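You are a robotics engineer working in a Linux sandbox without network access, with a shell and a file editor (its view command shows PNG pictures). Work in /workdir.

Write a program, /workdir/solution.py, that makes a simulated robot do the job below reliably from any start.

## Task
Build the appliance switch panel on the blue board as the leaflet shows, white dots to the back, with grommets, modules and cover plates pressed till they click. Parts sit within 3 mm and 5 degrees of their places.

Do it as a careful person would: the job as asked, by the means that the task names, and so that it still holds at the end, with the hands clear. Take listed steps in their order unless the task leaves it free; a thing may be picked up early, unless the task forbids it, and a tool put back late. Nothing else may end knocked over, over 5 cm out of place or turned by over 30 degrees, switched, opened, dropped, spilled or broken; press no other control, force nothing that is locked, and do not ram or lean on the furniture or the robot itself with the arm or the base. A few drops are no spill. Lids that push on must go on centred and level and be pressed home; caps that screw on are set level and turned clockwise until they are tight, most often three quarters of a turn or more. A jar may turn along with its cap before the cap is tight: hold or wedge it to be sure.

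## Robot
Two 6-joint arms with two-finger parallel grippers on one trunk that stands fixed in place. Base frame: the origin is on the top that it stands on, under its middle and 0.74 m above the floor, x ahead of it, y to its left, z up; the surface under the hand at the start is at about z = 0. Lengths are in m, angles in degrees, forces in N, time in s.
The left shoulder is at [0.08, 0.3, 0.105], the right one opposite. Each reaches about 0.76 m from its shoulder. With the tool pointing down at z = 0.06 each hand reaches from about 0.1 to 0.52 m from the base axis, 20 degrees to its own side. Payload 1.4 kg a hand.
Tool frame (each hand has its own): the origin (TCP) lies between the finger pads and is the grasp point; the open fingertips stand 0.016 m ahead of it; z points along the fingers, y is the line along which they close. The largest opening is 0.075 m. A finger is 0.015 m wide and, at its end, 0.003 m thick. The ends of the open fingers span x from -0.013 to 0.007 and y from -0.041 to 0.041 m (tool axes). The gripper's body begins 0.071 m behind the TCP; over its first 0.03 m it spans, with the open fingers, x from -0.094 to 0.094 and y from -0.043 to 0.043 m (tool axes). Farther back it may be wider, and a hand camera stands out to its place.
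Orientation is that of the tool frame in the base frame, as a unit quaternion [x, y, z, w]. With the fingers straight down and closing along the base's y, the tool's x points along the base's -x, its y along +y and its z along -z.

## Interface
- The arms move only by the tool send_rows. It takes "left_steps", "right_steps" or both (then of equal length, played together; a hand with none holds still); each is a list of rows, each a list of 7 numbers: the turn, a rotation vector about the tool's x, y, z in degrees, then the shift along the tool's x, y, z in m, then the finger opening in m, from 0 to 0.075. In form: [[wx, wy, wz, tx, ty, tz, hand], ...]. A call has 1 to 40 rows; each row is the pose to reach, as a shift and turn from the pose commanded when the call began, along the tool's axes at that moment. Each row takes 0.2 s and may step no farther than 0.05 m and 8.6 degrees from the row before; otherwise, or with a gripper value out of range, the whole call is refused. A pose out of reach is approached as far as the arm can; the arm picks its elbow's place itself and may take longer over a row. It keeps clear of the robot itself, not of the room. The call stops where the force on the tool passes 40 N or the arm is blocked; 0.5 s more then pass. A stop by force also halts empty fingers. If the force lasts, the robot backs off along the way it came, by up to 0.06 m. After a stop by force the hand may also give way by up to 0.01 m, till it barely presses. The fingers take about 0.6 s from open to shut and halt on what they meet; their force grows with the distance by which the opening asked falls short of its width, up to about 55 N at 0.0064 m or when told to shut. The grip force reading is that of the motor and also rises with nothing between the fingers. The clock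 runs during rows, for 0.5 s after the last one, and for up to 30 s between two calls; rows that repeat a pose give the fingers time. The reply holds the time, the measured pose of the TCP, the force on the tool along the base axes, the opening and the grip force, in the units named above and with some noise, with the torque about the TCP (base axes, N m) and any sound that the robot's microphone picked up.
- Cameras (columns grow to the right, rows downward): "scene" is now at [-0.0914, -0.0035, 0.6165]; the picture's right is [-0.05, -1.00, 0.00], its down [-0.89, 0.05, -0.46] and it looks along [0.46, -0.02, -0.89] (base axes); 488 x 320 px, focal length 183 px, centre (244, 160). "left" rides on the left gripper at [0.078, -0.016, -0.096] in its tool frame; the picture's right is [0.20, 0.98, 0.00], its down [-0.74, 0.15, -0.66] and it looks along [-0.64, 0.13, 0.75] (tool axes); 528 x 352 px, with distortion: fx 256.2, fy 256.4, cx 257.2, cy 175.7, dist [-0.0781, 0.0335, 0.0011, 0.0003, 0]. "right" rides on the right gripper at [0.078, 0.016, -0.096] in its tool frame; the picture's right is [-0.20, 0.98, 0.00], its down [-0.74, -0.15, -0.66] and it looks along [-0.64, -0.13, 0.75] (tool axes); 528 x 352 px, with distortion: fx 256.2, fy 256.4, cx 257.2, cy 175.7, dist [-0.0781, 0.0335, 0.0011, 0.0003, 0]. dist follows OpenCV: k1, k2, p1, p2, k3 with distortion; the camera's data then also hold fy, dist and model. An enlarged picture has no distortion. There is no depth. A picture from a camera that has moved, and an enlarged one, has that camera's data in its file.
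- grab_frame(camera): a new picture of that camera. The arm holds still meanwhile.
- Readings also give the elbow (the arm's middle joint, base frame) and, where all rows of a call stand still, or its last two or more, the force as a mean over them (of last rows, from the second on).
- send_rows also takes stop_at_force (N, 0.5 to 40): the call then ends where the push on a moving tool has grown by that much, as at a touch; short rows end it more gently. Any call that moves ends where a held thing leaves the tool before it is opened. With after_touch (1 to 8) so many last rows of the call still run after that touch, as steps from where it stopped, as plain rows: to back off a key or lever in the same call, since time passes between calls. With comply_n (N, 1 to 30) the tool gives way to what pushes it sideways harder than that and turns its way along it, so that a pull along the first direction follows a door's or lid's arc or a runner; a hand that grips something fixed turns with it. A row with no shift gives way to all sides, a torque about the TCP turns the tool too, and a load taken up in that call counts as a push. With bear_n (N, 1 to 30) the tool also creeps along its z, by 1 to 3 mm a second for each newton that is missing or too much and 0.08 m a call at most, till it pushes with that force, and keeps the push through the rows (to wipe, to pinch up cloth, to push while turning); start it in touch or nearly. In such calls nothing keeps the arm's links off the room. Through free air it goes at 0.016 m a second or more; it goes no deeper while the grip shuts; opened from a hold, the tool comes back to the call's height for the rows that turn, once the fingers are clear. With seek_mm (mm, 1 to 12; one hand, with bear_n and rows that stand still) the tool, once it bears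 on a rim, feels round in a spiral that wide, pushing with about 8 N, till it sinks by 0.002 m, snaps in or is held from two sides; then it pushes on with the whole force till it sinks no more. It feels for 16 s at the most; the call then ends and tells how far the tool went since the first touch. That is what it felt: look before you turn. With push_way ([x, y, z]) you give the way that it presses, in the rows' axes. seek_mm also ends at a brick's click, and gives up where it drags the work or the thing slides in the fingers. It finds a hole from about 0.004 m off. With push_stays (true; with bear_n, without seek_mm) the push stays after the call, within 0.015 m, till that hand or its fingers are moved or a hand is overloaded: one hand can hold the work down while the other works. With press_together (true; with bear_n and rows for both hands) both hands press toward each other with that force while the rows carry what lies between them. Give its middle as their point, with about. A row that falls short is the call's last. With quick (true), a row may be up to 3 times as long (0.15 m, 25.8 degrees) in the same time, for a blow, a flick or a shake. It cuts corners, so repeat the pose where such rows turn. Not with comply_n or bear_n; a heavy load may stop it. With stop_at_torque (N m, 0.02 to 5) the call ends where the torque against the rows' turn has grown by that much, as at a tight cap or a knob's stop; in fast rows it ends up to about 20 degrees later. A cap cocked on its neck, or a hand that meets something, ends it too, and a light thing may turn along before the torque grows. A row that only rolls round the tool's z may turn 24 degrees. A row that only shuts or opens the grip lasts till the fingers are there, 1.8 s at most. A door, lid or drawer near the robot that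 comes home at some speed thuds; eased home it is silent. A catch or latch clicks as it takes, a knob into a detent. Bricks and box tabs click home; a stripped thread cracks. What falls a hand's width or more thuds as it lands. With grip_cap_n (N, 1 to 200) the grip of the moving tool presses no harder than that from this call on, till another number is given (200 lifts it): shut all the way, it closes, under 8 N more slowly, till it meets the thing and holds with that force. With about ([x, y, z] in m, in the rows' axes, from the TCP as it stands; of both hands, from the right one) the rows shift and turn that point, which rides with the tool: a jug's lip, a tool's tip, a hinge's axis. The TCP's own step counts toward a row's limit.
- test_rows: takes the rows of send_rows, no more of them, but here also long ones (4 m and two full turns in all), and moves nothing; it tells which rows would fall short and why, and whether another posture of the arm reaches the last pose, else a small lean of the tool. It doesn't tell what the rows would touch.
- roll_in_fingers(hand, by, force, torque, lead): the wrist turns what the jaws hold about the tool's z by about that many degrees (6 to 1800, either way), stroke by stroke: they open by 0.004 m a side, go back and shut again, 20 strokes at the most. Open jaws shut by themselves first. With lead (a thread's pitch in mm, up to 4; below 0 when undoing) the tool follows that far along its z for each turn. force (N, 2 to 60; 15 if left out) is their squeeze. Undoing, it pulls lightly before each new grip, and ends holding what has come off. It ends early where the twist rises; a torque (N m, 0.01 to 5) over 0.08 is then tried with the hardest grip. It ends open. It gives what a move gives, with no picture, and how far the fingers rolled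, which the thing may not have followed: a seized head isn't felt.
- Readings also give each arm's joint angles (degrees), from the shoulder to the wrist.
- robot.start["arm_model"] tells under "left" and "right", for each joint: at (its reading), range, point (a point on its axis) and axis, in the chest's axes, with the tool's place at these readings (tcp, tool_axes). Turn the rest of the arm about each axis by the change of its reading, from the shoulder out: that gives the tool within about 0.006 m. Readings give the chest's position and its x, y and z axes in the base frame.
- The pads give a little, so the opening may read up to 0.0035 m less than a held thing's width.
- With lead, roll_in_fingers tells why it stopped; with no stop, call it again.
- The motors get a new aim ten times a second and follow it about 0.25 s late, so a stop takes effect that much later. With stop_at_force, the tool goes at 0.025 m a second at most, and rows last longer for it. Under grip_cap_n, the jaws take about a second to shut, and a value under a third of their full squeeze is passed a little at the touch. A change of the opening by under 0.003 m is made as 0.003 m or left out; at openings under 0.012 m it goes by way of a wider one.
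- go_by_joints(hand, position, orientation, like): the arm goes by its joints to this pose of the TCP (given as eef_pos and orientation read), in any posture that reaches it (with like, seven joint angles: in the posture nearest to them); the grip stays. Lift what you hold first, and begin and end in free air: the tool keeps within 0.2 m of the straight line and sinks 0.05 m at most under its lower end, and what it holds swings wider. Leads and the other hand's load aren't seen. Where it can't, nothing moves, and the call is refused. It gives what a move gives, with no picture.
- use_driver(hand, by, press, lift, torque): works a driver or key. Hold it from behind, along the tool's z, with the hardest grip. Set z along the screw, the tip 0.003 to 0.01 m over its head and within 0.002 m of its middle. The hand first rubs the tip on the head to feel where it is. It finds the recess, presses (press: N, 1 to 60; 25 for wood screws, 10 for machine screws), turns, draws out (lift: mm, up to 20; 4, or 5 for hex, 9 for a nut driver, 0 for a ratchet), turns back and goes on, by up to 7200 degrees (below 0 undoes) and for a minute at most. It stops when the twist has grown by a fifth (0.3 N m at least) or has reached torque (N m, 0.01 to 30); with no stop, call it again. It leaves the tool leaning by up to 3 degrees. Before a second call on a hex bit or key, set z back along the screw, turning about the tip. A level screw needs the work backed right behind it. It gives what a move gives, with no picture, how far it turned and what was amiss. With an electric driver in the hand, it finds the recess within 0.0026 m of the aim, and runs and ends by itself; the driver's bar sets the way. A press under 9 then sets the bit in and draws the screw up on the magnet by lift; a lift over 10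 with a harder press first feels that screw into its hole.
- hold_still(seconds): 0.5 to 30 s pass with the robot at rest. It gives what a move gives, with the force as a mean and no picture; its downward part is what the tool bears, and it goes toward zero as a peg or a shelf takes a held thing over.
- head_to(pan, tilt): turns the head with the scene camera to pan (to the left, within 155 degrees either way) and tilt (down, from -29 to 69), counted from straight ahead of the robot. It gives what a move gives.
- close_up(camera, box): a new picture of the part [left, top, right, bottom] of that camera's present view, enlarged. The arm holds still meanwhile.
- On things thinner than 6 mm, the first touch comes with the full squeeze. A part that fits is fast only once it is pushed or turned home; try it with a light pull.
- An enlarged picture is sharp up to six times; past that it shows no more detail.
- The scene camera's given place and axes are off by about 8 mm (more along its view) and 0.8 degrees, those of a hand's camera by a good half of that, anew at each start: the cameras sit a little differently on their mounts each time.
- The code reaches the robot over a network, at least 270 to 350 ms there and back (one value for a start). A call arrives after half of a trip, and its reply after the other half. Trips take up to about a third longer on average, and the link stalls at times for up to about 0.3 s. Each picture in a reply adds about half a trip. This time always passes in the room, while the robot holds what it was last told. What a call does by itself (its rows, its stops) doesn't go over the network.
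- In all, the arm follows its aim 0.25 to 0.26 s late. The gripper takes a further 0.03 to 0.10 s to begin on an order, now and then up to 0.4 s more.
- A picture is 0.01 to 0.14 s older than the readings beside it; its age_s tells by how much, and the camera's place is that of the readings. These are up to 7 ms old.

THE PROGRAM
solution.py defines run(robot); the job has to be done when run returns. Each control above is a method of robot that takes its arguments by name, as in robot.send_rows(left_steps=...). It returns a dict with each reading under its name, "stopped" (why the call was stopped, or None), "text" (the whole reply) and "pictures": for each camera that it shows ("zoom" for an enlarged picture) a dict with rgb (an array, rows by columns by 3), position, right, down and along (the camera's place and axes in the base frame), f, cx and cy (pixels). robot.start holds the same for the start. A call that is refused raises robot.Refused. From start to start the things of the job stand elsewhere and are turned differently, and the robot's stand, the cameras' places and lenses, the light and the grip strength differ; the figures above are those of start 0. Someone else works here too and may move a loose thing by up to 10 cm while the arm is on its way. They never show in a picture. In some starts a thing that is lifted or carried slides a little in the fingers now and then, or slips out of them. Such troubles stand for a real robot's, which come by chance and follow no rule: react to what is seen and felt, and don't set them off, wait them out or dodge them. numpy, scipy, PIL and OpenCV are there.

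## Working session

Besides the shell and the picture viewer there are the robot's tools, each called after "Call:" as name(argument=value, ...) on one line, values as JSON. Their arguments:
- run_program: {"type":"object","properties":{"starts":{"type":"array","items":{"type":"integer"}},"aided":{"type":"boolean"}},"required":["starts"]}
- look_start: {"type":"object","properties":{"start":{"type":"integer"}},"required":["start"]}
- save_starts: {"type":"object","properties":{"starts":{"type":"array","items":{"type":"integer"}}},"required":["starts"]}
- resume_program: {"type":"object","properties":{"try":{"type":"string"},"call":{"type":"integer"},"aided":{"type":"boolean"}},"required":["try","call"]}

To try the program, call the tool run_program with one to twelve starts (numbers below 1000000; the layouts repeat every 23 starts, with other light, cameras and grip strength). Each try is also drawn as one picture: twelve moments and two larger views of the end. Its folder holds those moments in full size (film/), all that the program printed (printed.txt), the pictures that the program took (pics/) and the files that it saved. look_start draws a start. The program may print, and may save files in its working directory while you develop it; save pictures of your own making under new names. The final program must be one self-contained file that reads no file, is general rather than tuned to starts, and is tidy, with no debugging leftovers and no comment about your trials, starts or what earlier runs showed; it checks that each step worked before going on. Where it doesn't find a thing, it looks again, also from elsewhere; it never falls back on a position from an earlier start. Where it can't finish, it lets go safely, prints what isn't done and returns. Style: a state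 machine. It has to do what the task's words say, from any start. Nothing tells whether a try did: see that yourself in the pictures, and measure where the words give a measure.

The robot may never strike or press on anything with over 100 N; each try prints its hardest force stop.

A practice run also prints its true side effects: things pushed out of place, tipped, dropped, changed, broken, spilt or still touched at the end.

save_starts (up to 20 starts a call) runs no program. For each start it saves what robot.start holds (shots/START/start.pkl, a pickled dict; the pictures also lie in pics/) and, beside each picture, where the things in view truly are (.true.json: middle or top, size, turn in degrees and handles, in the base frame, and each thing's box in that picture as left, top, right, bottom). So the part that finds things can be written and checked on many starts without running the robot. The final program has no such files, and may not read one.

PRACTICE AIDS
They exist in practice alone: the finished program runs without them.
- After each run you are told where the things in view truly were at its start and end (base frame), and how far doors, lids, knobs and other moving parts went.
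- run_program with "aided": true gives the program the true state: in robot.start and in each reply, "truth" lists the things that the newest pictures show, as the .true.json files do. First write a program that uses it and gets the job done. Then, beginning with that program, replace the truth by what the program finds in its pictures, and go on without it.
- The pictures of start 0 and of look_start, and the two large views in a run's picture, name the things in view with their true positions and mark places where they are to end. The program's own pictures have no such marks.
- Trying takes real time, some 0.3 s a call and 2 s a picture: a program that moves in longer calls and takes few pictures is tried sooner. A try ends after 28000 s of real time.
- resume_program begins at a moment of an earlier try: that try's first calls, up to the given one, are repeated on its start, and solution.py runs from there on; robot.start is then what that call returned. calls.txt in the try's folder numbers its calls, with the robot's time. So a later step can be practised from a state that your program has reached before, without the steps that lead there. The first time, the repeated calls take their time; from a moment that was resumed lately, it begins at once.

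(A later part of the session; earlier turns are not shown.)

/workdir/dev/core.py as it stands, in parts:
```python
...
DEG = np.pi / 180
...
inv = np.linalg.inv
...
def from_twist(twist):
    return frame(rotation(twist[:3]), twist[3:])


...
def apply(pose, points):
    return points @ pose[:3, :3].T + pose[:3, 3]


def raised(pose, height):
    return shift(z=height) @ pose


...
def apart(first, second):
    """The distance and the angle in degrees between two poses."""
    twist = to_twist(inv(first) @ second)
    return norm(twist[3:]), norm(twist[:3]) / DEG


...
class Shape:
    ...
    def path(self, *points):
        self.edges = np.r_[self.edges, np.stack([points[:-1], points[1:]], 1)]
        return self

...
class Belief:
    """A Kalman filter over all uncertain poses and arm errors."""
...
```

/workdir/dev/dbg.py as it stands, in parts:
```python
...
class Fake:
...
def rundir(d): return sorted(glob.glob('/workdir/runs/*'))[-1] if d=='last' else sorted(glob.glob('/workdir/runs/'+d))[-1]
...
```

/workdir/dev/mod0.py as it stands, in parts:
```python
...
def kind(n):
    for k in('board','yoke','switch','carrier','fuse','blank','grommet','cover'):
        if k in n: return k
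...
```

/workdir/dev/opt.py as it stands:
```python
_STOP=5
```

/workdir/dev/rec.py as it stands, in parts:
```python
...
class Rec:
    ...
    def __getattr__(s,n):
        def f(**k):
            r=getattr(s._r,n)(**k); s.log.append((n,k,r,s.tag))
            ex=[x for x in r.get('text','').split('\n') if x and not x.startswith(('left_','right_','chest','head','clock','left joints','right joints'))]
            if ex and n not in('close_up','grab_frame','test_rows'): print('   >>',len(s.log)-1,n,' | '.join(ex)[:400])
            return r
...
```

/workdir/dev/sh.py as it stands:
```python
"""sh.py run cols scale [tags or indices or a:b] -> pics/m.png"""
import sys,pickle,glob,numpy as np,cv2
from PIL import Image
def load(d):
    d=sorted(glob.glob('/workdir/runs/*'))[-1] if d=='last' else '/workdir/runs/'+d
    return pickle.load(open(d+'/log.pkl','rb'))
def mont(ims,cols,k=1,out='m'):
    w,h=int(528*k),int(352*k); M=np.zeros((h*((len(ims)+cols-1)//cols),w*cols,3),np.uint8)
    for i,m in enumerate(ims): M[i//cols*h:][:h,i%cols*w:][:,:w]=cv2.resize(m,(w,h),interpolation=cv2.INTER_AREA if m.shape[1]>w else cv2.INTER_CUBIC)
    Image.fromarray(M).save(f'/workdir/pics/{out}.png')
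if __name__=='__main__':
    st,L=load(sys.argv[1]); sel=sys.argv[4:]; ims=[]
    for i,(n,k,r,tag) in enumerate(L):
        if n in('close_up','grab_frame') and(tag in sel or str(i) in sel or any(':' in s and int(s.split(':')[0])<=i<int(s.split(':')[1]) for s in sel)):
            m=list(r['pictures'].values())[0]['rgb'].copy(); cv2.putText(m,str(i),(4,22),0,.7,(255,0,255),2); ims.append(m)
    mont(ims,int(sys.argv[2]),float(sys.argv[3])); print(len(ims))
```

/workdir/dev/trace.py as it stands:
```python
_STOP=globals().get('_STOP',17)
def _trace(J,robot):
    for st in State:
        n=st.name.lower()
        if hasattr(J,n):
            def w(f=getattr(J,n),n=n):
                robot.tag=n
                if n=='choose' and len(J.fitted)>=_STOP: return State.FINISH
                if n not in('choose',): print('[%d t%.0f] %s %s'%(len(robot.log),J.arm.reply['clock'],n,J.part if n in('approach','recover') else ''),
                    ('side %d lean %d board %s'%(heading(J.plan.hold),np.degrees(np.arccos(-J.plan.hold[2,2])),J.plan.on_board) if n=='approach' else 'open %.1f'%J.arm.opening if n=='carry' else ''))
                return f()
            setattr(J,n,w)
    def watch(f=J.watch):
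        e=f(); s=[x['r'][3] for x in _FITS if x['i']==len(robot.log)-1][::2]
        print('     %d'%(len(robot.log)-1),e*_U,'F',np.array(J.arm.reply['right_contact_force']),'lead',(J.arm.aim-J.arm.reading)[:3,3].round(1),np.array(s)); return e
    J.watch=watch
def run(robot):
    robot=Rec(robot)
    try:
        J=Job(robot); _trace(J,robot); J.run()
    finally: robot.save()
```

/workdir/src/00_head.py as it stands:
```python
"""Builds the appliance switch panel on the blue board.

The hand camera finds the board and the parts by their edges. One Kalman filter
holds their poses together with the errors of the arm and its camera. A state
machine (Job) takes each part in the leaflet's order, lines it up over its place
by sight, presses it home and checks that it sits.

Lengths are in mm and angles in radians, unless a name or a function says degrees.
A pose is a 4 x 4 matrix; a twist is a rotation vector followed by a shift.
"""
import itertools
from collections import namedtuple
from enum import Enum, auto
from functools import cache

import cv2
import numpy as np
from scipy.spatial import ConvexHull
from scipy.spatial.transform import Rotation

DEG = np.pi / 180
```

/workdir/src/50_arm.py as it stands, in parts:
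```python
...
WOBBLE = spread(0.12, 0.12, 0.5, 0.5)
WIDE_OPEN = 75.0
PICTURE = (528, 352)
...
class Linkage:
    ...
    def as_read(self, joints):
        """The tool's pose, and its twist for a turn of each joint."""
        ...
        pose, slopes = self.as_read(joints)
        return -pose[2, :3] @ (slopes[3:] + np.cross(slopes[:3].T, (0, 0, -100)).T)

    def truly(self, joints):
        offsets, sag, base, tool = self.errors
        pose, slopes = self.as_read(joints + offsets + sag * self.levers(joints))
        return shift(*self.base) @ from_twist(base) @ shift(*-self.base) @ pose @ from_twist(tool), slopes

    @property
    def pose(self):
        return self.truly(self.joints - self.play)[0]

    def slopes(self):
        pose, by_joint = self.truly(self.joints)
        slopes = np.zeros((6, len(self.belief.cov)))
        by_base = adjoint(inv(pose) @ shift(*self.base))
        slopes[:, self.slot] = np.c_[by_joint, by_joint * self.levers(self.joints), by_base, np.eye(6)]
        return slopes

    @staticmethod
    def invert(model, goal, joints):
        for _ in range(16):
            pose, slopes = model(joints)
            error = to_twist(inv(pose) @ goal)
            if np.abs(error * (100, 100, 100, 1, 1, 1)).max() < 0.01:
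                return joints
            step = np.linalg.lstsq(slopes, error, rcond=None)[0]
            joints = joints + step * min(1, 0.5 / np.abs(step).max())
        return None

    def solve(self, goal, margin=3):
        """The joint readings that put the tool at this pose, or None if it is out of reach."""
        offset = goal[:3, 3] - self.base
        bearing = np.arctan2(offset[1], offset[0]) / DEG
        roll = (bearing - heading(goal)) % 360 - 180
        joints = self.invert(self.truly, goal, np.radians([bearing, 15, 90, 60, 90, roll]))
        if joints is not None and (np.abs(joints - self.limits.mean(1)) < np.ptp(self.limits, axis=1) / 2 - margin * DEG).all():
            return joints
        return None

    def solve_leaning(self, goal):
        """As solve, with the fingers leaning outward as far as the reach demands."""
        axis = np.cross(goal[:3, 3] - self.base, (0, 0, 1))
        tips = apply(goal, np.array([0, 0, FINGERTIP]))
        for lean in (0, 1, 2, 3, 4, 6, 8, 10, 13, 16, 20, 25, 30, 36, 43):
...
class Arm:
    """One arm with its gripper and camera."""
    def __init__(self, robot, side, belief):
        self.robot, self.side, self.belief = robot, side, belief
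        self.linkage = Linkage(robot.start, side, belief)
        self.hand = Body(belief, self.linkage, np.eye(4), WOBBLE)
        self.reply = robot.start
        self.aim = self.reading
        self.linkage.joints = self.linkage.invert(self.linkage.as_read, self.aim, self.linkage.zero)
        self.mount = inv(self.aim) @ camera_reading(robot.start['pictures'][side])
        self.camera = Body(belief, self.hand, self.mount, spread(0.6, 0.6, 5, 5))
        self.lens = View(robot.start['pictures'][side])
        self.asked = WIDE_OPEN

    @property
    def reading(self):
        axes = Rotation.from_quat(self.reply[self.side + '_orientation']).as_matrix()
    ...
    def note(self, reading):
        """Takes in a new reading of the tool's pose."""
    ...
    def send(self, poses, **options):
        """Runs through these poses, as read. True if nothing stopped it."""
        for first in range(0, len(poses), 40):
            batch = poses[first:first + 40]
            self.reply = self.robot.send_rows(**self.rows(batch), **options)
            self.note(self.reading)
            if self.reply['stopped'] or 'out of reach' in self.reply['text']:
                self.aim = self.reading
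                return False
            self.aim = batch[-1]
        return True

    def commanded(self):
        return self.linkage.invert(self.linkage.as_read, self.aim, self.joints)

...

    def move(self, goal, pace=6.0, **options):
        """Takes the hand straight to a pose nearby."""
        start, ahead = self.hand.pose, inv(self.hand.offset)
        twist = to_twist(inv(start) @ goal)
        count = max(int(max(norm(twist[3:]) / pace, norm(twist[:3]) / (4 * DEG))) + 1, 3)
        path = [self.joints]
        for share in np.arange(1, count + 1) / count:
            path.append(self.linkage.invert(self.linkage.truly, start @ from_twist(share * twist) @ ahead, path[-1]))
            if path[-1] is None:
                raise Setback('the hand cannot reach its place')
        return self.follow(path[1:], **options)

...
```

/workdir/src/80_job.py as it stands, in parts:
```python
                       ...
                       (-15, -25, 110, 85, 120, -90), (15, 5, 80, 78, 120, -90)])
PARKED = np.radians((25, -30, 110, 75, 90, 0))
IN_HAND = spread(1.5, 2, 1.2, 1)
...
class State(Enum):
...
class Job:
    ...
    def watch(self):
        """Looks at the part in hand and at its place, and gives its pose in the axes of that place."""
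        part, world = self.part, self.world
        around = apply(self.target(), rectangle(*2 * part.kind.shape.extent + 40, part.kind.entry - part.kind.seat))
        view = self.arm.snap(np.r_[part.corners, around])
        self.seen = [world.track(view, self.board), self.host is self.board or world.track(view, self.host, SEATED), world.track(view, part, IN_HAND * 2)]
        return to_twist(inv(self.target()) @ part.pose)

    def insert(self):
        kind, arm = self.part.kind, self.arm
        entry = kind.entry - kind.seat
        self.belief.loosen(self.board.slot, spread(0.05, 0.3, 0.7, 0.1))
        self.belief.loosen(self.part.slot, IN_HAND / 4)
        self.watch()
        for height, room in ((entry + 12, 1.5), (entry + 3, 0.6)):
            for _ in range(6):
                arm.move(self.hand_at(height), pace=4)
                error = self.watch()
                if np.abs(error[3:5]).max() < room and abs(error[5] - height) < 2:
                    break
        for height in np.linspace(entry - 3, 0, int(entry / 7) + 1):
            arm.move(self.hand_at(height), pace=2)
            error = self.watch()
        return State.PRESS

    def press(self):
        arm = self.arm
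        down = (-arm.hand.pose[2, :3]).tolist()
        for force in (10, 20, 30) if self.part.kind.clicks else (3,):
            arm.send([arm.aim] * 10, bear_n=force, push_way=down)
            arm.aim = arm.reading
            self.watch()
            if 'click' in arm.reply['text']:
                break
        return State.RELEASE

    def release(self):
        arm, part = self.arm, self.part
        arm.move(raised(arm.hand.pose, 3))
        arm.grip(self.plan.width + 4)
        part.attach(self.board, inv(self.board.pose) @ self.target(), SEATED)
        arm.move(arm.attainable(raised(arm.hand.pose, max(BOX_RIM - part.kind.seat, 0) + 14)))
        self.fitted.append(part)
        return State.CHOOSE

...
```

```bash
cd /workdir; sed -i "s/'left joints','right joints'))/'left joints','right joints','stops so far'))/" dev/rec.py; grep -v "send_rows stops so far" runs/019_start7/printed.txt | head -150 | cut -c1-330
```

```text
[0 t0] prepare  
[4 t8] search  
[46 t56] approach black grommet side 0 lean 0 board True
[53 t68] grasp  
[56 t73] carry  open 24.6
[57 t79] insert  
     57 [ 0.25  0.56 -0.71  1.44  2.57 52.88] F [1.3 2.1 1.1] lead [-1.6  0.9 -3.2] [0.92 0.87]
     59 [-0.13  0.01 -0.1   0.24 -1.19 17.41] F [0.2 0.2 0.3] lead [-0.3  0.3 -2.2] [0.94 0.87]
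     61 [-0.09 -0.09  0.08 -0.72 -0.94  9.15] F [-0.3  0.   1.1] lead [ 0.3 -0.1 -2.3] [0.95 0.89]
     63 [-0.04 -0.07  0.1  -0.89 -0.76  8.53] F [ 0.2 -0.3  0. ] lead [ 0.8 -0.5 -2.1] [0.95 0.88]
     65 [ 0.   -0.03  0.14 -0.95 -0.37  8.44] F [-0.2  0.5  0.4] lead [ 1.1 -1.1 -1.5] [0.95 0.87]
     67 [ 0.02 -0.02  0.16  0.23  0.79  8.33] F [-0.6 -0.7 -0.8] lead [ 0.1 -0.4 -0.7] [0.95 0.88]
     69 [ 0.05 -0.02 -0.    0.25  0.65  8.36] F [-0.6  1.5  0.2] lead [-0.7 -0.5  0.2] [0.95 0.88]
     71 [-0.05 -0.1   0.01  0.77  0.09  7.8 ] F [1.  0.1 0. ] lead [-0.4 -0.2  1. ] [0.95 0.88]
     73 [ 0.   -0.02 -0.12  1.04 -0.24  5.23] F [-0.1  0.5 -0.2] lead [ 0.2  0.7 -1.4] [0.95 0.89]
[74 t100] press  
   >> 74 send_rows heard: snap
     75 [ 0.39  0.41 -0.2   0.01  0.33 -0.06] F [1.  0.3 6.7] lead [0. 0. 0.] [0.92 0.88]
   >> 76 send_rows heard: pop
     77 [ 1.47  0.82 -0.11  0.13  0.48 -0.08] F [-1.   2.1 18.5] lead [0. 0. 0.] [0.91 0.88]
     79 [ 1.81  0.48 -0.07  0.7  -0.51 -2.4 ] F [-2.5  2.2 27.6] lead [0. 0. 0.] [0.66 0.89]
[80 t111] release  
   >> 81 send_rows heard: snap
[83 t118] approach black grommet side 0 lean 0 board True
[100 t142] grasp  
[103 t146] carry  open 24.6
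[104 t152] insert  
     104 [ 0.05  1.39 -0.38 -4.2  10.12 58.14] F [-0.9 -1.2  0.7] lead [-6.2  1.3 46.1] [0.26 0.87]
     106 [ 1.72  0.81  0.25 -4.81  6.2  36.57] F [ 0.6  2.3 13.9] lead [-6.8  2.1 26.9] [0.28 0.88]
     108 [ 1.82  0.42  0.29 -3.96  5.44 35.15] F [-0.4  2.3 24.8] lead [-10.   -0.2  10. ] [0.29 0.88]
     110 [ 1.73  0.41  0.12 -2.5   4.92 31.61] F [-0.6  3.3 34.8] lead [-14.9  -1.2  -3.5] [0.32 0.89]
     112 [ 2.76  0.6  -0.03 -1.71  6.64 38.33] F [-0.3  0.6  1. ] lead [0. 0. 0.] [0.32 0.89]
     114 [ 2.43  0.62  0.03 -2.06  6.02 36.34] F [-2.6 -0.3 15. ] lead [ -8.1  -3.9 -17.9] [0.28 0.88]
     116 [ 2.24  0.76  0.06 -0.85  4.59 34.46] F [ 0.1  1.3 27.4] lead [-12.6  -4.8 -33.4] [0.31 0.88]
     118 [ 2.86  0.54  0.05  0.36  5.98 38.23] F [-0.8 -0.2  0.2] lead [0. 0. 0.] [0.31 0.88]
     120 [ 2.75  0.71 -0.02  0.08  5.41 36.31] F [-0.1  0.4 22.5] lead [ -6.3  -2.1 -26.4] [0.3  0.88]
     122 [ 2.03  0.01 -0.01  1.47  3.39 31.36] F [-2.2  0.3 38.6] lead [-11.3  -2.2 -48. ] [0.33 0.88]
     124 [ 2.82  0.22  7.51  8.81 14.12 39.34] F [-1.5 -0.1  1. ] lead [0. 0. 0.] [0.34 0.87]
     126 [ 3.87 -0.99  0.84  9.12 11.84 37.19] F [ 1.  -3.2 21.2] lead [-11.2   6.3 -27.2] [0.49 0.85]
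     128 [ 3.33 -1.75  0.09 10.76  9.59 32.5 ] F [ 1.7 -5.  36.3] lead [-19.5  16.3 -49.6] [0.42 0.85]
     130 [ 4.18 -1.87  0.56 12.72 11.56 38.68] F [-0.4  0.5  1. ] lead [0. 0. 0.] [0.49 0.87]
[131 t191] press  
     132 [ 4.28 -1.81  0.5  12.73 11.79 38.53] F [ 2.   1.  11.3] lead [0. 0. 0.] [0.48 0.86]
     134 [ 4.7  -1.28  0.37 12.73 11.97 37.62] F [-0.1  1.3 19.2] lead [0. 0. 0.] [0.5  0.87]
     136 [ 5.29 -1.3   0.08 15.4  11.82 34.71] F [-1.5  1.3 29.8] lead [0. 0. 0.] [0.43 0.88]
[137 t202] release  
[140 t209] approach steel yoke side 0 lean 0 board True
   >> 140 send_rows right hand out of reach, approached as far as the arm can: row 8 (row 8: the arm would meet the other arm; short by 0.008 m and 1.0 degrees) | stops so far: 4, the hardest at 44 N
   >> 142 send_rows right hand out of reach, approached as far as the arm can: row 1 (row 1: the arm would meet the other arm; short by 0.006 m and 0.0 degrees) | stops so far: 4, the hardest at 44 N
   >> 144 send_rows right hand out of reach, approached as far as the arm can: row 1 (row 1: the arm would meet the other arm; short by 0.005 m and 0.0 degrees) | stops so far: 4, the hardest at 44 N
   >> 146 send_rows right hand out of reach, approached as far as the arm can: row 1 (row 1: the arm would meet the other arm; short by 0.007 m and 0.0 degrees) | stops so far: 4, the hardest at 44 N
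   >> 148 send_rows right hand out of reach, approached as far as the arm can: row 1 (row 1: the arm would meet the other arm; short by 0.005 m and 0.0 degrees) | stops so far: 4, the hardest at 44 N
   >> 150 send_rows right hand out of reach, approached as far as the arm can: row 1 (row 1: the arm would meet the other arm; short by 0.004 m and 0.0 degrees) | stops so far: 4, the hardest at 44 N
   >> 152 send_rows right hand out of reach, approached as far as the arm can: row 1 (row 1: the arm would meet the other arm; short by 0.006 m and 0.0 degrees) | stops so far: 4, the hardest at 44 N
   >> 154 send_rows right hand out of reach, approached as far as the arm can: row 1 (row 1: the arm would meet the other arm; short by 0.005 m and 0.0 degrees) | stops so far: 4, the hardest at 44 N
   >> 156 send_rows right hand out of reach, approached as far as the arm can: row 1 (row 1: the arm would meet the other arm; short by 0.006 m and 0.0 degrees) | stops so far: 4, the hardest at 44 N
[157 t226] grasp  
   >> 158 send_rows right hand out of reach, approached as far as the arm can: row 1 (row 1: the arm would meet the other arm; short by 0.004 m and 0.0 degrees) | stops so far: 4, the hardest at 44 N
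[160 t229] carry  open 0.0
   >> 160 send_rows right hand out of reach, approached as far as the arm can: row 1 (row 1: the arm would meet the other arm; short by 0.016 m and 0.0 degrees) | stops so far: 4, the hardest at 44 N
[161 t232] insert  
     161 [   0.18   -0.12   22.99 -176.85 -166.48  -55.67] F [0.4 0.1 1.1] lead [0. 0. 0.] [0.26 0.34]
     164 [ 0.06 -0.01  0.24 -2.18 -1.64 21.44] F [ 0.1 -0.3 -0.9] lead [ 1.  -1.3  1.1] [0.34 0.4 ]
     166 [ 0.06 -0.04  0.27 -0.28 -0.34 21.97] F [-0.8 -0.7 -0.5] lead [ 0.9 -2.   2. ] [0.33 0.42]
     168 [-0.24 -0.04 -0.04  0.22 -0.54 15.4 ] F [0.5 0.2 0.4] lead [ 1.4 -1.8  0. ] [0.37 0.34]
     170 [-0.25 -0.11 -0.03  0.42 -0.39  6.64] F [ 1.   0.6 -0.4] lead [ 1.4 -1.5  0.3] [0.41 0.44]
     172 [-0.09 -0.18 -0.    0.3   0.43 -1.01] F [2.1 0.4 0.5] lead [ 1.  -1.7  1.3] [0.43 0.38]
[173 t256] press  
     174 [  0.14   0.06  -0.09   0.93   1.35 -28.86] F [0.6 0.6 0.5] lead [0. 0. 0.] [0.39 0.26]
[175 t260] release  
[178 t266] approach steel yoke side 0 lean 6 board True
   >> 178 send_rows right hand out of reach, approached as far as the arm can: row 11 (row 11: the arm would meet the other arm; short by 0.03 m and 1.0 degrees) | stops so far: 4, the hardest at 44 N
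   >> 180 send_rows right hand out of reach, approached as far as the arm can: row 1 (row 1: the arm would meet the other arm; short by 0.006 m and 0.0 degrees) | stops so far: 4, the hardest at 44 N
   >> 182 send_rows right hand out of reach, approached as far as the arm can: row 1 (row 1: the arm would meet the other arm; short by 0.006 m and 0.0 degrees) | stops so far: 4, the hardest at 44 N
   >> 184 send_rows right hand out of reach, approached as far as the arm can: row 1 (row 1: the arm would meet the other arm; short by 0.006 m and 0.0 degrees) | stops so far: 4, the hardest at 44 N
   >> 186 send_rows right hand out of reach, approached as far as the arm can: row 1 (row 1: the arm would meet the other arm; short by 0.006 m and 0.0 degrees) | stops so far: 4, the hardest at 44 N
   >> 188 send_rows right hand out of reach, approached as far as the arm can: row 1 (row 1: the arm would meet the other arm; short by 0.006 m and 0.0 degrees) | stops so far: 4, the hardest at 44 N
   >> 190 send_rows right hand out of reach, approached as far as the arm can: row 1 (row 1: the arm would meet the other arm; short by 0.006 m and 0.0 degrees) | stops so far: 4, the hardest at 44 N
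   >> 192 send_rows right hand out of reach, approached as far as the arm can: row 1 (row 1: the arm would meet the other arm; short by 0.006 m and 0.0 degrees) | stops so far: 4, the hardest at 44 N
   >> 194 send_rows right hand out of reach, approached as far as the arm can: row 1 (row 1: the arm would meet the other arm; short by 0.006 m and 0.0 degrees) | stops so far: 4, the hardest at 44 N
[195 t284] grasp  
[198 t287] carry  open 0.0
[199 t293] insert  
     199 [-0.07 -0.52  0.19 -0.27  0.93 22.87] F [0.6 0.7 0. ] lead [-0.5 -0.2  3.3] [0.34 0.26]
     201 [-0.02 -0.1   0.24 -0.1  -0.18 23.5 ] F [0.3 0.5 1. ] lead [-1.4 -0.5  1.9] [0.36 0.3 ]
     203 [ 0.02 -0.04 -0.1   1.55  0.07 12.95] F [1.3 1.9 0.5] lead [-0.2  0.9  2.7] [0.35 0.26]
     205 [ 0.03 -0.02 -0.13  1.37  0.19 13.09] F [-0.1 -0.2 -0.5] lead [0.3 2.  3. ] [0.33 0.26]
     207 [ 0.18  0.25 -0.08 -0.72  0.55 14.37] F [-0.3 -1.  -0.4] lead [0.1 1.9 2.1] [0.37 0.24]
     209 [-0.02  0.15 -0.03 -0.38 -0.21 13.89] F [-1.6 -0.9 -0.7] lead [-0.   1.7  1.5] [0.35 0.25]
     211 [ 0.06  0.23 -0.01 -1.26  0.31  9.69] F [-1.1 -1.1  0. ] lead [-0.2  0.6 -0.4] [0.34 0.27]
     213 [-0.    0.07  0.07 -0.21 -0.29 -1.05] F [ 0.7 -0.9 -0.1] lead [-0.2  0.4  0.9] [0.36 0.29]
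[214 t310] press  
     215 [  0.06   0.14  -0.     0.49  -0.23 -25.19] F [-0.6 -1.   0.1] lead [0. 0. 0.] [0.31 0.3 ]
[216 t313] release  
[219 t319] approach red switch side 0 lean 0 board True
[232 t334] grasp  
[235 t338] carry  open 40.8
[236 t343] insert  
     236 [ 0.12  0.67  0.41 -6.14 -1.47 51.98] F [-3.  -2.5 -1.4] lead [0.5 0.7 0.7] [0.47 0.4  0.78]
     238 [-0.09 -0.21  0.2  -1.89 -0.96 30.71] F [-2.5 -2.2 -1.6] lead [ 1.8 -2.5  3.4] [0.51 0.41 0.8 ]
     240 [-0.09 -0.13  0.03 -0.46  0.07 31.06] F [ 1.3  1.1 -0.4] lead [ 0.5 -2.2  4.5] [0.49 0.41 0.81]
     242 [ 0.01  0.11 -0.03  0.62 -0.15 23.32] F [ 0.7  1.3 -0.4] lead [ 0.9 -1.5  4.3] [0.46 0.4  0.81]
     244 [-0.02  0.13 -0.02  0.79  0.04 23.29] F [-0.6 -0.6 -0.5] lead [ 1.3 -0.6  4.4] [0.48 0.41 0.82]
     246 [ 0.01  0.14 -0.1   0.65 -0.   23.37] F [ 0.4  0.6 -0.2] lead [ 1.5 -0.3  4.3] [0.53 0.41 0.81]
     248 [ 0.2   0.11 -0.09  0.44  0.54 24.17] F [-0.3 -0.7 -1.7] lead [ 1.7 -0.3  3.8] [0.53 0.39 0.81]
     250 [ 0.24  0.07 -0.05 -0.83  1.28 20.25] F [ 0.4 -0.2 -0.4] lead [ 0.7 -0.4  0.3] [0.52 0.4  0.82]
     252 [ 0.25  0.22  0.01 -0.94  0.69 13.07] F [-0.7 -1.3  2.4] lead [ 0.2 -1.1 -4.1] [0.46 0.46 0.82]
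     254 [ 1.04  1.12 -0.01 -0.8   0.61 12.62] F [-1.5  0.2  7.1] lead [ -0.8  -0.4 -16.6] [0.44 0.46 0.81]
[255 t369] press  
     256 [ 1.06  1.12  0.01 -0.77  0.71 12.51] F [1.2 1.3 9.9] lead [0. 0. 0.] [0.45 0.45 0.82]
     258 [ 1.91  1.52  0.15 -0.56  1.23 11.91] F [ 0.   1.8 18.7] lead [0. 0. 0.] [0.45 0.46 0.83]
     260 [2.89 2.42 0.29 0.13 0.34 8.76] F [-2.9  1.5 27.4] lead [0. 0. 0.] [0.51 0.47 0.78]
[261 t381] release  
[264 t387] finish  
```

```bash
cd /workdir; cat > dev/lg.py <<'E'
from dbg import *
st,L=load(rundir(sys.argv[1]).split('/')[-1]); a,b=map(int,sys.argv[2].split(':'))
for i in range(a,b):
    n,k,r,tag=L[i]
    if 'right_eef_pos' not in r: continue
    s=k.get('right_steps'); o={x:y for x,y in k.items() if 'steps' not in x and x!='push_way'}
    print(i,tag,n,len(s) if s else '',(np.array(s[-1])*([1]*3+[1e3]*4)).round(1) if s else '',o or '','t%.1f'%r['clock'],np.array(r['right_eef_pos'])*1e3,'F',np.array(r['right_contact_force']),'o%.1f'%(r['right_opening']*1e3),'g',r['right_grip_force'],r['stopped'] or '')
if len(sys.argv)>3: print(L[int(sys.argv[3])][2]['text'],L[int(sys.argv[3])][2].keys())
E
python3 dev/lg.py 019 70:104 76; python3 dev/lg.py 019 108:116 111
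```

```text
Traceback (most recent call last):
  File "/workdir/dev/lg.py", line 2, in <module>
    st,L=load(rundir(sys.argv[1]).split('/')[-1]); a,b=map(int,sys.argv[2].split(':'))
              ~~~~~~^^^^^^^^^^^^^
  File "/workdir/dev/dbg.py", line 22, in rundir
    def rundir(d): return sorted(glob.glob('/workdir/runs/*'))[-1] if d=='last' else sorted(glob.glob('/workdir/runs/'+d))[-1]
                                                                                     ~~~~~~~~~~~~~~~~~~~~~~~~~~~~~~~~~~~~~^^^^
IndexError: list index out of range
Traceback (most recent call last):
  File "/workdir/dev/lg.py", line 2, in <module>
    st,L=load(rundir(sys.argv[1]).split('/')[-1]); a,b=map(int,sys.argv[2].split(':'))
              ~~~~~~^^^^^^^^^^^^^
  File "/workdir/dev/dbg.py", line 22, in rundir
    def rundir(d): return sorted(glob.glob('/workdir/runs/*'))[-1] if d=='last' else sorted(glob.glob('/workdir/runs/'+d))[-1]
                                                                                     ~~~~~~~~~~~~~~~~~~~~~~~~~~~~~~~~~~~~~^^^^
IndexError: list index out of range
```

```bash
cd /workdir; sed -i "s#glob.glob('/workdir/runs/'+d))\[-1\]#glob.glob('/workdir/runs/'+d+('' if '_' in d else '_*')))[-1]#" dev/dbg.py; python3 dev/lg.py 019 70:104 76; python3 dev/lg.py 019 108:116 111
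```

```text
70 insert send_rows 3 [-0.1 -0.  -0.  -0.2  0.6 -0.7  0. ]  t97.1 [ 361.3 -149.5   48.7] F [1.  0.1 0. ] o24.6 g 22.1 
72 insert send_rows 3 [ 0.  -0.1  0.  -0.8  0.2  4.8  0. ]  t99.5 [ 360.6 -149.6   46.3] F [-0.1  0.5 -0.2] o24.6 g 22.1 
74 press send_rows 10 [ 0. -0.  0.  0.  0.  0.  0.] {'bear_n': 10} t103.3 [ 361.4 -149.3   40.5] F [1.  0.3 6.7] o24.6 g 21.9 
76 press send_rows 10 [ 0.  0. -0. -0.  0.  0.  0.] {'bear_n': 20} t107.1 [ 361.2 -149.2   39.6] F [-1.   2.1 18.5] o24.6 g 22.2 
78 press send_rows 10 [-0.  0.  0. -0.  0.  0.  0.] {'bear_n': 30} t111.0 [ 359.3 -149.6   37.8] F [-2.5  2.2 27.6] o24.6 g 22.3 
80 release send_rows 3 [-0.   0.  -0.   0.  -0.2 -3.   0. ]  t113.4 [ 360.6 -149.3   38.9] F [-2.6  2.6 26.5] o24.6 g 22.1 
81 release send_rows 2 [ 0.  0.  0.  0.  0. -0. 31.]  t115.6 [ 361.5 -149.6   42.4] F [0.2 1.  1. ] o30.5 g 0.1 
82 release send_rows 9 [ -0.    0.   -0.    0.4  -3.2 -51.6  31. ]  t118.3 [ 363.  -151.3   46.9] F [-1.4 -1.3  0.1] o30.5 g 0.0 
83 approach send_rows 14 [   3.2   -3.3   83.7   97.6 -162.2   -2.5   39. ]  t123.1 [ 514.9 -266.3   51.8] F [3.9 0.6 2.7] o38.6 g 0.0 
85 approach send_rows 3 [ -0.4  -1.1   1.1 -13.3  -1.9  11.8  39. ]  t125.3 [ 527.7 -266.8   49.5] F [-5.   0.1  1.5] o38.6 g 0.3 
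87 approach send_rows 5 [-0.4  1.  -0.2  0.8 -1.6  8.4 39. ]  t127.9 [ 527.9 -268.5   45.3] F [-5.8  0.5  3.1] o38.6 g 0.0 
89 approach send_rows 5 [-0.1  0.2 -0.3 -1.2  0.1  4.7 39. ]  t130.5 [ 530.5 -269.2   44.3] F [-0.1  2.1  6.6] o38.6 g 0.0 
91 approach send_rows 5 [-0.1  1.  -0.   3.7  0.7  2.5 39. ]  t133.0 [ 527.1 -269.4   40.1] F [-3.9 -0.6  3.6] o38.6 g 0.1 
93 approach send_rows 6 [ 0.4  5.5 -0.1 21.4 -0.9 15.  39. ]  t135.8 [ 505.9 -269.5   23. ] F [-1.3  0.8  5.2] o38.6 g 0.0 
95 approach send_rows 3 [ 0.6 -0.3 -0.1  2.5 -0.3  0.5 39. ]  t137.7 [ 501.8 -270.5   18.3] F [1.8 0.2 5. ] o38.6 g 0.0 
97 approach send_rows 3 [ 0.4 -1.  -0.  -0.6  0.  -4.2 39. ]  t139.8 [ 501.6 -269.5   16.4] F [1.3 0.9 3.7] o38.6 g 0.0 
99 approach send_rows 3 [ 0.3 -0.4 -0.  -0.2  0.2 -6.3 39. ]  t141.9 [ 501.7 -269.3   16.7] F [-1.1  0.1  0.1] o38.6 g 0.1 
100 grasp send_rows 2 [0. 0. 0. 0. 0. 0. 0.] {'grip_cap_n': 25} t144.0 [ 503.1 -270.2   18.3] F [0.8 0.  1.1] o24.6 g 21.1 
101 grasp send_rows 3 [ -0.1  -0.8   0.   -1.7  -0.1 -11.2   0. ]  t145.8 [ 504.9 -269.4   24.9] F [5.7 0.8 0. ] o24.6 g 22.0 
103 carry send_rows 20 [ -2.1  -1.3 -83.4 214.2 128.  -72.6   0. ]  t152.0 [ 292.9 -137.1   94.1] F [-0.9 -1.2  0.7] o24.6 g 21.3 
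clock: 107.1
left_eef_pos: [0.2239, 0.2242, 0.1991]
left_orientation: [0.209, 0.954, -0.046, 0.211]
left_contact_force: [-0.3, -1.0, 0.4]
left_mean force: [-0.04, 0.14, -0.15]
left_wrist_torque: [0.0, -0.02, -0.03]
left_opening: 0.0751
left_grip_force: 0.1
left_joint angles: [24.9, -29.9, 0.0, 110.0, 75.1, 90.1, 0.1]
left_elbow: [-0.0409, 0.347, 0.3339]
right_eef_pos: [0.3612, -0.1492, 0.0396]
right_orientation: [-0.663, 0.748, -0.017, 0.01]
right_contact_force: [-1.0, 2.1, 18.5]
right_mean force: [-0.38, 2.05, 16.62]
right_wrist_torque: [-0.02, 0.34, 0.0]
right_opening: 0.0246
right_grip_force: 22.2
right_joint angles: [33.2, 21.1, 0.0, 99.2, 58.2, 91.7, -49.9]
right_elbow: [0.156, -0.2369, 0.3509]
right joints allow a turn about the tool's z of: [180.0, -60.0]
chest position: [0.0, 0.0, 0.105]
chest axes: [[1.0, 0.0, 0.0002], [0.0, 1.0, -0.0001], [-0.0002, 0.0001, 1.0]]
head pan, tilt: [-13.7, 55.7]
heard: pop dict_keys(['stopped', 'text', 'clock', 'left_eef_pos', 'left_orientation', 'left_contact_force', 'left_mean force', 'left_wrist_torque', 'left_opening', 'left_grip_force', 'left_joint angles', 'left_elbow', 'right_eef_pos', 'right_orientation', 'right_contact_force', 'right_mean force', 'right_wrist_torque', 'right_opening', 'right_grip_force', 'right_joint angles', 'right_elbow', "right joints allow a turn about the tool's z of", 'chest position', 'chest axes', 'head pan, tilt', 'heard', 'pictures'])
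109 insert send_rows 5 [-1.8  0.5  0.3  3.1  4.6 17.   0. ]  t161.5 [ 286.8 -138.    67.2] F [-0.6  3.3 34.8] o24.6 g 22.0 
111 insert send_rows 4 [-1.7  0.5  0.1  2.2  4.2 13.3  0. ]  t163.9 [ 285.8 -141.5   74.6] F [-0.3  0.6  1. ] o24.6 g 21.7 stopped in row 4 (right hand): the force on the tool passed its limit at 42 N (the readings are from after the stop); the commanded pose is now the measured one
113 insert send_rows 6 [-2.7  0.7 -0.1  1.3  6.9 19.8  0. ]  t166.9 [ 287.9 -138.5   72.4] F [-2.6 -0.3 15. ] o24.6 g 21.4 
115 insert send_rows 5 [-2.4  0.7  0.   2.3  6.2 17.7  0. ]  t169.5 [ 285.9 -139.6   70.2] F [ 0.1  1.3 27.4] o24.6 g 20.8 
clock: 163.9
left_eef_pos: [0.224, 0.2245, 0.1991]
left_orientation: [0.209, 0.954, -0.046, 0.211]
left_contact_force: [0.1, 0.1, 0.0]
left_wrist_torque: [0.01, 0.03, 0.03]
left_opening: 0.0751
left_grip_force: 0.2
left_joint angles: [24.7, -29.9, 0.0, 110.0, 75.1, 90.0, 0.0]
left_elbow: [-0.0409, 0.347, 0.3339]
right_eef_pos: [0.2858, -0.1415, 0.0746]
right_orientation: [-0.661, 0.75, -0.025, 0.011]
right_contact_force: [-0.3, 0.6, 1.0]
right_wrist_torque: [-0.07, -0.03, -0.01]
right_opening: 0.0246
right_grip_force: 21.7
right_joint angles: [42.7, 7.7, 0.0, 108.1, 63.0, 92.9, -40.0]
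right_elbow: [0.1009, -0.2621, 0.3671]
right joints allow a turn about the tool's z of: [170.0, -80.0]
chest position: [0.0, 0.0, 0.105]
chest axes: [[1.0, 0.0, 0.0], [0.0, 1.0, 0.0], [0.0, 0.0, 1.0]]
head pan, tilt: [-13.7, 55.7]
stops so far: 1, the hardest at 42 N
stopped in row 4 (right hand): the force on the tool passed its limit at 42 N (the readings are from after the stop); the commanded pose is now the measured one dict_keys(['stopped', 'text', 'clock', 'left_eef_pos', 'left_orientation', 'left_contact_force', 'left_wrist_torque', 'left_opening', 'left_grip_force', 'left_joint angles', 'left_elbow', 'right_eef_pos', 'right_orientation', 'right_contact_force', 'right_wrist_torque', 'right_opening', 'right_grip_force', 'right_joint angles', 'right_elbow', "right joints allow a turn about the tool's z of", 'chest position', 'chest axes', 'head pan, tilt', 'stops so far', 'stopped in row 4 (right hand)', 'pictures'])
```

```bash
cd /workdir; cat > dev/stiff.py <<'E'
from dbg import *
def track(run):
    r=Fake(rundir(run).split('/')[-1]); A=Arm(r,'right',Belief()); aim=A.reading; ok=True; out=[]
    for i,(n,k,rep,tag) in enumerate(r.log):
        if 'right_steps' not in k or n!='send_rows': continue
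        s=np.array(k['right_steps'][-1]); aim=aim@from_twist(np.r_[s[:3]*DEG,s[3:6]*1e3]); A.reply=rep; A.note(A.reading)
        if 'bear_n' in k: ok=False
        if rep['stopped'] or 'out of reach' in rep['text']: aim=A.reading; ok=True; continue
        if not ok: continue
        A.aim=aim; T,J=A.linkage.as_read(A.joints); w=np.r_[T[:3,:3].T@rep['right_wrist_torque'],T[:3,:3].T@rep['right_contact_force']*np.array(1e-3)]
        out.append((i,A.commanded()-A.joints,-J.T@w,A.joints,rep['right_contact_force']))
    return out
if __name__=='__main__':
    O=sum((track(a) for a in sys.argv[1:]),[]); dq=np.array([o[1] for o in O]); tau=np.array([o[2] for o in O])
    for j in range(6):
        c=np.polyfit(dq[:,j],tau[:,j],1); print(j,'K %.1f off %.3f'%tuple(c),'res %.3f'%np.std(tau[:,j]-np.polyval(c,dq[:,j])),'tau range',tau[:,j].min().round(2),tau[:,j].max().round(2))
    for o in O:
        if o[4][2]>5: print(o[0],o[1]/DEG,o[2],o[4])
E
python3 dev/stiff.py 019
```

```text
0 K 36.3 off 0.018 res 0.263 tau range -0.61 1.31
1 K 91.5 off 0.160 res 0.497 tau range -0.48 9.32
2 K 82.2 off -0.092 res 0.461 tau range -1.06 7.52
3 K 15.8 off -0.008 res 0.268 tau range -1.9 0.48
4 K 14.0 off 0.007 res 0.097 tau range -1.58 0.24
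5 K 5.9 off -0.000 res 0.059 tau range -0.12 0.31
113 [-0.15  1.76  2.37 -1.25 -1.2  -0.18] [-0.3   3.65  2.54 -1.04 -0.18 -0.12] [-2.6, -0.3, 15.0]
115 [-0.3   3.96  3.71 -2.69 -2.24 -0.3 ] [-0.25  6.71  5.99 -0.8  -0.62  0.03] [0.1, 1.3, 27.4]
119 [-0.08  3.1   2.87 -2.84 -1.08 -0.02] [-0.06  5.47  4.77 -0.78 -0.52  0.  ] [-0.1, 0.4, 22.5]
121 [-0.39  5.4   5.39 -6.34 -2.74 -0.13] [-0.33  9.32  7.52 -1.85 -0.75 -0.1 ] [-2.2, 0.3, 38.6]
125 [ 0.38  3.21  2.58 -3.13 -3.28  1.57] [ 0.83  5.25  4.07 -1.06 -0.98  0.19] [1.0, -3.2, 21.2]
127 [ 0.75  5.54  4.9  -7.49 -7.07  2.01] [ 1.31  8.92  6.85 -1.9  -1.58  0.31] [1.7, -5.0, 36.3]
```

```bash
cd /workdir; python3 - <<'E'
p='src/50_arm.py'; s=open(p).read()
s=s.replace("WIDE_OPEN = 75.0","STIFFNESS = 1e3 * np.array([80, 88, 84, 15, 14, 12])        # of the joints, in N mm a radian\nWIDE_OPEN = 75.0")
s=s.replace("""        self.asked = WIDE_OPEN

""","""        self.asked = WIDE_OPEN
        self.sounds = []

""",1)
s=s.replace("""            self.note(self.reading)
""","""            self.note(self.reading)
            self.sounds += re.findall(r'snap|click|pop|thud', str(self.reply.get('heard')))
""")
a=s.index("    def commanded("); b=s.index("    def move(")
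s=s[:a]+'''    @property
    def lead(self):
        """How far the joints' command is ahead of them."""
        return self.linkage.invert(self.linkage.as_read, self.aim, self.joints) - self.joints

    def command(self, path, pace):
        """Commands these joint angles one after the other, by at most pace mm a row."""
        limits = self.linkage.limits + (0.5 * DEG, -0.5 * DEG)
        poses = []
        for start, end in itertools.pairwise([self.joints + self.lead, *np.clip(path, *limits.T)]):
            for count in itertools.count(1):
                leg = [self.linkage.as_read(joints)[0] for joints in np.linspace(start, end, count + 1)]
                if all((np.array(apart(*pair)) < (pace, 8)).all() for pair in itertools.pairwise(leg)):
                    break
            poses += leg[1:]
        return self.send(poses)

    def follow(self, path, pace=35.0):
        """Goes through these joint readings; the command keeps its lead over the arm."""
        return self.command(np.array(path) + self.lead + self.linkage.play, pace)

    def push(self, force, point, lead):
        """Stays where it is and pushes straight down on a point; lead is the one it has in free air."""
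        pose, slopes = self.linkage.truly(self.joints)
        down = -force * pose[2, :3]
        torques = slopes.T @ np.r_[np.cross(apply(inv(pose), point), down), down]
        return self.command([self.joints + lead + torques / STIFFNESS] * 3, pace=4)

'''+s[b:]
s=s.replace("def move(self, goal, pace=6.0, **options):","def move(self, goal, pace=6.0):").replace("return self.follow(path[1:], **options)","return self.follow(path[1:])")
open(p,'w').write(s)
p='src/00_head.py'; s=open(p).read()
s=s.replace("import itertools\n","import itertools\nimport re\n"); open(p,'w').write(s)
p='src/80_job.py'; s=open(p).read()
s=s.replace("PARKED = np.radians((25,","PARKED = np.radians((-50,")
s=s.replace("((entry + 12, 1.5), (entry + 3, 0.6))","((entry + 12, 2), (entry + 3, 0.9))")
s=s.replace("""        for height in np.linspace(entry - 3""","""        self.lead = arm.lead
        for height in np.linspace(entry - 3""")
a=s.index("        down = (-arm.hand.pose"); b=s.index("        return State.RELEASE")
s=s[:a]+'''        arm.sounds.clear()
        for force in (6, 10, 15, 20, 25, 30, 35) if self.part.kind.clicks else (4,):
            arm.push(force, self.part.pose[:3, 3], self.lead)
            self.watch()
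            if arm.sounds:
                break
        arm.push(0, self.part.pose[:3, 3], self.lead)
        self.watch()
'''+s[b:]
s=s.replace("        arm.move(raised(arm.hand.pose, 3))\n","")
open(p,'w').write(s)
E
python3 dev/build.py rec.py opt.py trace.py; python3 -c "import solution"
```

```text
(no output)
```

Call:
run_program(starts=[7])

```text
start 7: the program ran to its end; ended at 317 s after 215 calls; force stops 0; side effects: none; picture: runs/020_start7/film.png
truly, at the start (base frame, m): blue mounting board middle [0.321, -0.143, 0.033], turned -96.0 degrees; grid yoke middle [0.187, 0.059, 0.004], turned -80.0 degrees; grid yoke middle [0.276, 0.114, 0.004], turned -95.0 degrees; brown fuse carrier middle [0.315, -0.441, 0.011], turned -83.0 degrees; black fuse carrier middle [0.126, -0.19, 0.011], turned -98.0 degrees; red fuse carrier middle [0.235, -0.341, 0.011], turned -90.0 degrees; brass cover plate middle [0.402, 0.061, 0.008], turned -92.0 degrees; cable grommet middle [0.502, -0.27, 0.008], turned -107.0 degrees; brass cover plate middle [0.484, 0.085, 0.008], turned -87.0 degrees; red switch module middle [0.422, -0.328, 0.019], turned -91.0 degrees; green switch module middle [0.309, -0.285, 0.019], turned -90.0 degrees; blue switch module middle [0.484, -0.363, 0.019], turned -88.0 degrees; yellow switch module middle [0.308, -0.398, 0.019], turned -93.0 degrees; grey blank module middle [0.481, -0.208, 0.018], turned -61.0 degrees; white fuse module middle [0.294, -0.34, 0.018], turned -65.0 degrees; white fuse module middle [0.41, -0.38, 0.018], turned -119.0 degrees
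truly, at the end (base frame, m): blue mounting board middle [0.321, -0.143, 0.033], turned -96.0 degrees; grid yoke middle [0.361, -0.147, 0.06], turned -96.0 degrees; grid yoke middle [0.281, -0.139, 0.06], turned -96.0 degrees; brown fuse carrier middle [0.315, -0.441, 0.011], turned -83.0 degrees; black fuse carrier middle [0.126, -0.19, 0.011], turned -98.0 degrees; red fuse carrier middle [0.235, -0.341, 0.011], turned -90.0 degrees; cable grommet middle [0.361, -0.147, 0.026], turned -26.0 degrees; brass cover plate middle [0.402, 0.061, 0.008], turned -92.0 degrees; cable grommet middle [0.282, -0.139, 0.027], turned -56.0 degrees; brass cover plate middle [0.484, 0.085, 0.008], turned -87.0 degrees; red switch module middle [0.365, -0.106, 0.063], turned -97.0 degrees; green switch module middle [0.309, -0.285, 0.019], turned -90.0 degrees; blue switch module middle [0.484, -0.363, 0.019], turned -88.0 degrees; yellow switch module middle [0.308, -0.398, 0.019], turned -93.0 degrees; grey blank module middle [0.477, -0.201, 0.018], turned -72.0 degrees; white fuse module middle [0.294, -0.34, 0.018], turned -65.0 degrees
 0.3] lead [-0.5 -0.3 -3.2] [0.89 0.83]
     147 [0.04 0.17 0.04 0.71 0.28 0.2 ] F [ 0.8 -0.1  0.3] lead [0.2 0.  1.2] [0.88 0.83]
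[148 t210] release  
[150 t214] approach steel yoke side 0 lean 6 board True
[159 t225] grasp  
[162 t229] carry  open 49.4
[163 t235] insert  
     163 [ 0.18  0.21 -0.17 -0.39  0.1  28.63] F [-1.1 -1.3 -1.2] lead [ 1.2  0.5 -0.6] [0.9  0.85]
     165 [-0.12  0.19  0.17 -0.55  0.96 22.56] F [0.2 0.3 0.1] lead [ 0.2  0.4 -0.7] [0.86 0.87]
     167 [-0.19  0.12  0.18  0.24  0.42 12.29] F [0.8 1.1 0.2] lead [-0.4  0.8  0.4] [0.86 0.86]
     169 [-0.01  0.02 -0.29  0.67  0.31  7.35] F [-1.4 -0.4  0.4] lead [-0.7  1.4  0.5] [0.84 0.83]
     171 [-0.14 -0.19  0.03  0.13 -0.55  0.22] F [-0.3 -0.3  1.2] lead [0.4 0.4 0.2] [0.86 0.84]
[172 t245] press  
     173 [-0.03 -0.22 -0.05  0.09 -0.75 -0.07] F [ 0.  -0.7  2.6] lead [-2.8 -0.9 -4.9] [0.86 0.83]
     175 [ 0.05 -0.3  -0.07  0.09 -0.61  0.26] F [-0.5 -0.1 -0.1] lead [-0.6  0.4 -0.1] [0.86 0.84]
[176 t250] release  
[178 t254] approach red switch side 0 lean 0 board True
[187 t265] grasp  
[190 t269] carry  open 40.8
[191 t275] insert  
     191 [ 0.26  0.61 -0.01  0.92  1.01 51.64] F [-0.8 -0.7 -0.6] lead [-1.   0.5 -0. ] [0.92 0.91 0.79]
     193 [-0.24  0.16  0.14  0.62 -1.05 33.2 ] F [ 0.  -0.2 -0.7] lead [ 0.1  1.2 -1. ] [0.91 0.91 0.79]
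     195 [-0.01 -0.11  0.12  0.59 -0.23 22.27] F [3.1 1.2 2.1] lead [ 0.4  1.6 -0.5] [0.92 0.94 0.81]
     197 [ 0.16  0.11 -0.15 -0.35  0.45 17.41] F [1.7 1.6 0.7] lead [-0.1  1.3 -1. ] [0.92 0.94 0.8 ]
     199 [ 0.11  0.04 -0.17  0.07 -0.06  8.17] F [-0.5 -0.3 -0.6] lead [0.  1.4 0.7] [0.92 0.94 0.81]
     201 [ 0.17  0.31 -0.16 -0.59  0.    2.31] F [-0.1  0.2  0.1] lead [-0.   0.6 -1.9] [0.92 0.93 0.82]
[202 t289] press  
     203 [ 0.27  0.14 -0.4  -0.56 -0.25  1.44] F [ 0.  -0.2  5.3] lead [ -2.    1.8 -11.1] [0.92 0.94 0.8 ]
     205 [ 0.3   0.14 -0.67 -0.47 -0.29  1.37] F [0.2 0.8 8.7] lead [ -4.6   2.3 -19.9] [0.92 0.93 0.81]
     207 [ 0.37 -0.19 -0.84 -0.34 -0.26  1.07] F [ 0.6 -0.1 13.8] lead [ -7.6   2.2 -29.8] [0.91 0.92 0.79]
   >> 208 send_rows heard: snap
     209 [ 0.27 -0.32 -0.8  -0.05 -0.03  0.25] F [ 1.9  1.4 19. ] lead [-11.1   3.2 -39.1] [0.91 0.93 0.8 ]
     211 [ 0.43 -0.59 -0.67  0.4  -0.05  0.94] F [ 1.6 -0.2  1.1] lead [-0.6  2.3 -1.9] [0.89 0.93 0.79]
[212 t306] release  
   >> 213 send_rows stopped in row 5 (right hand): the held thing left the tool; the commanded pose is now the measured one
[214 t310] finish
```

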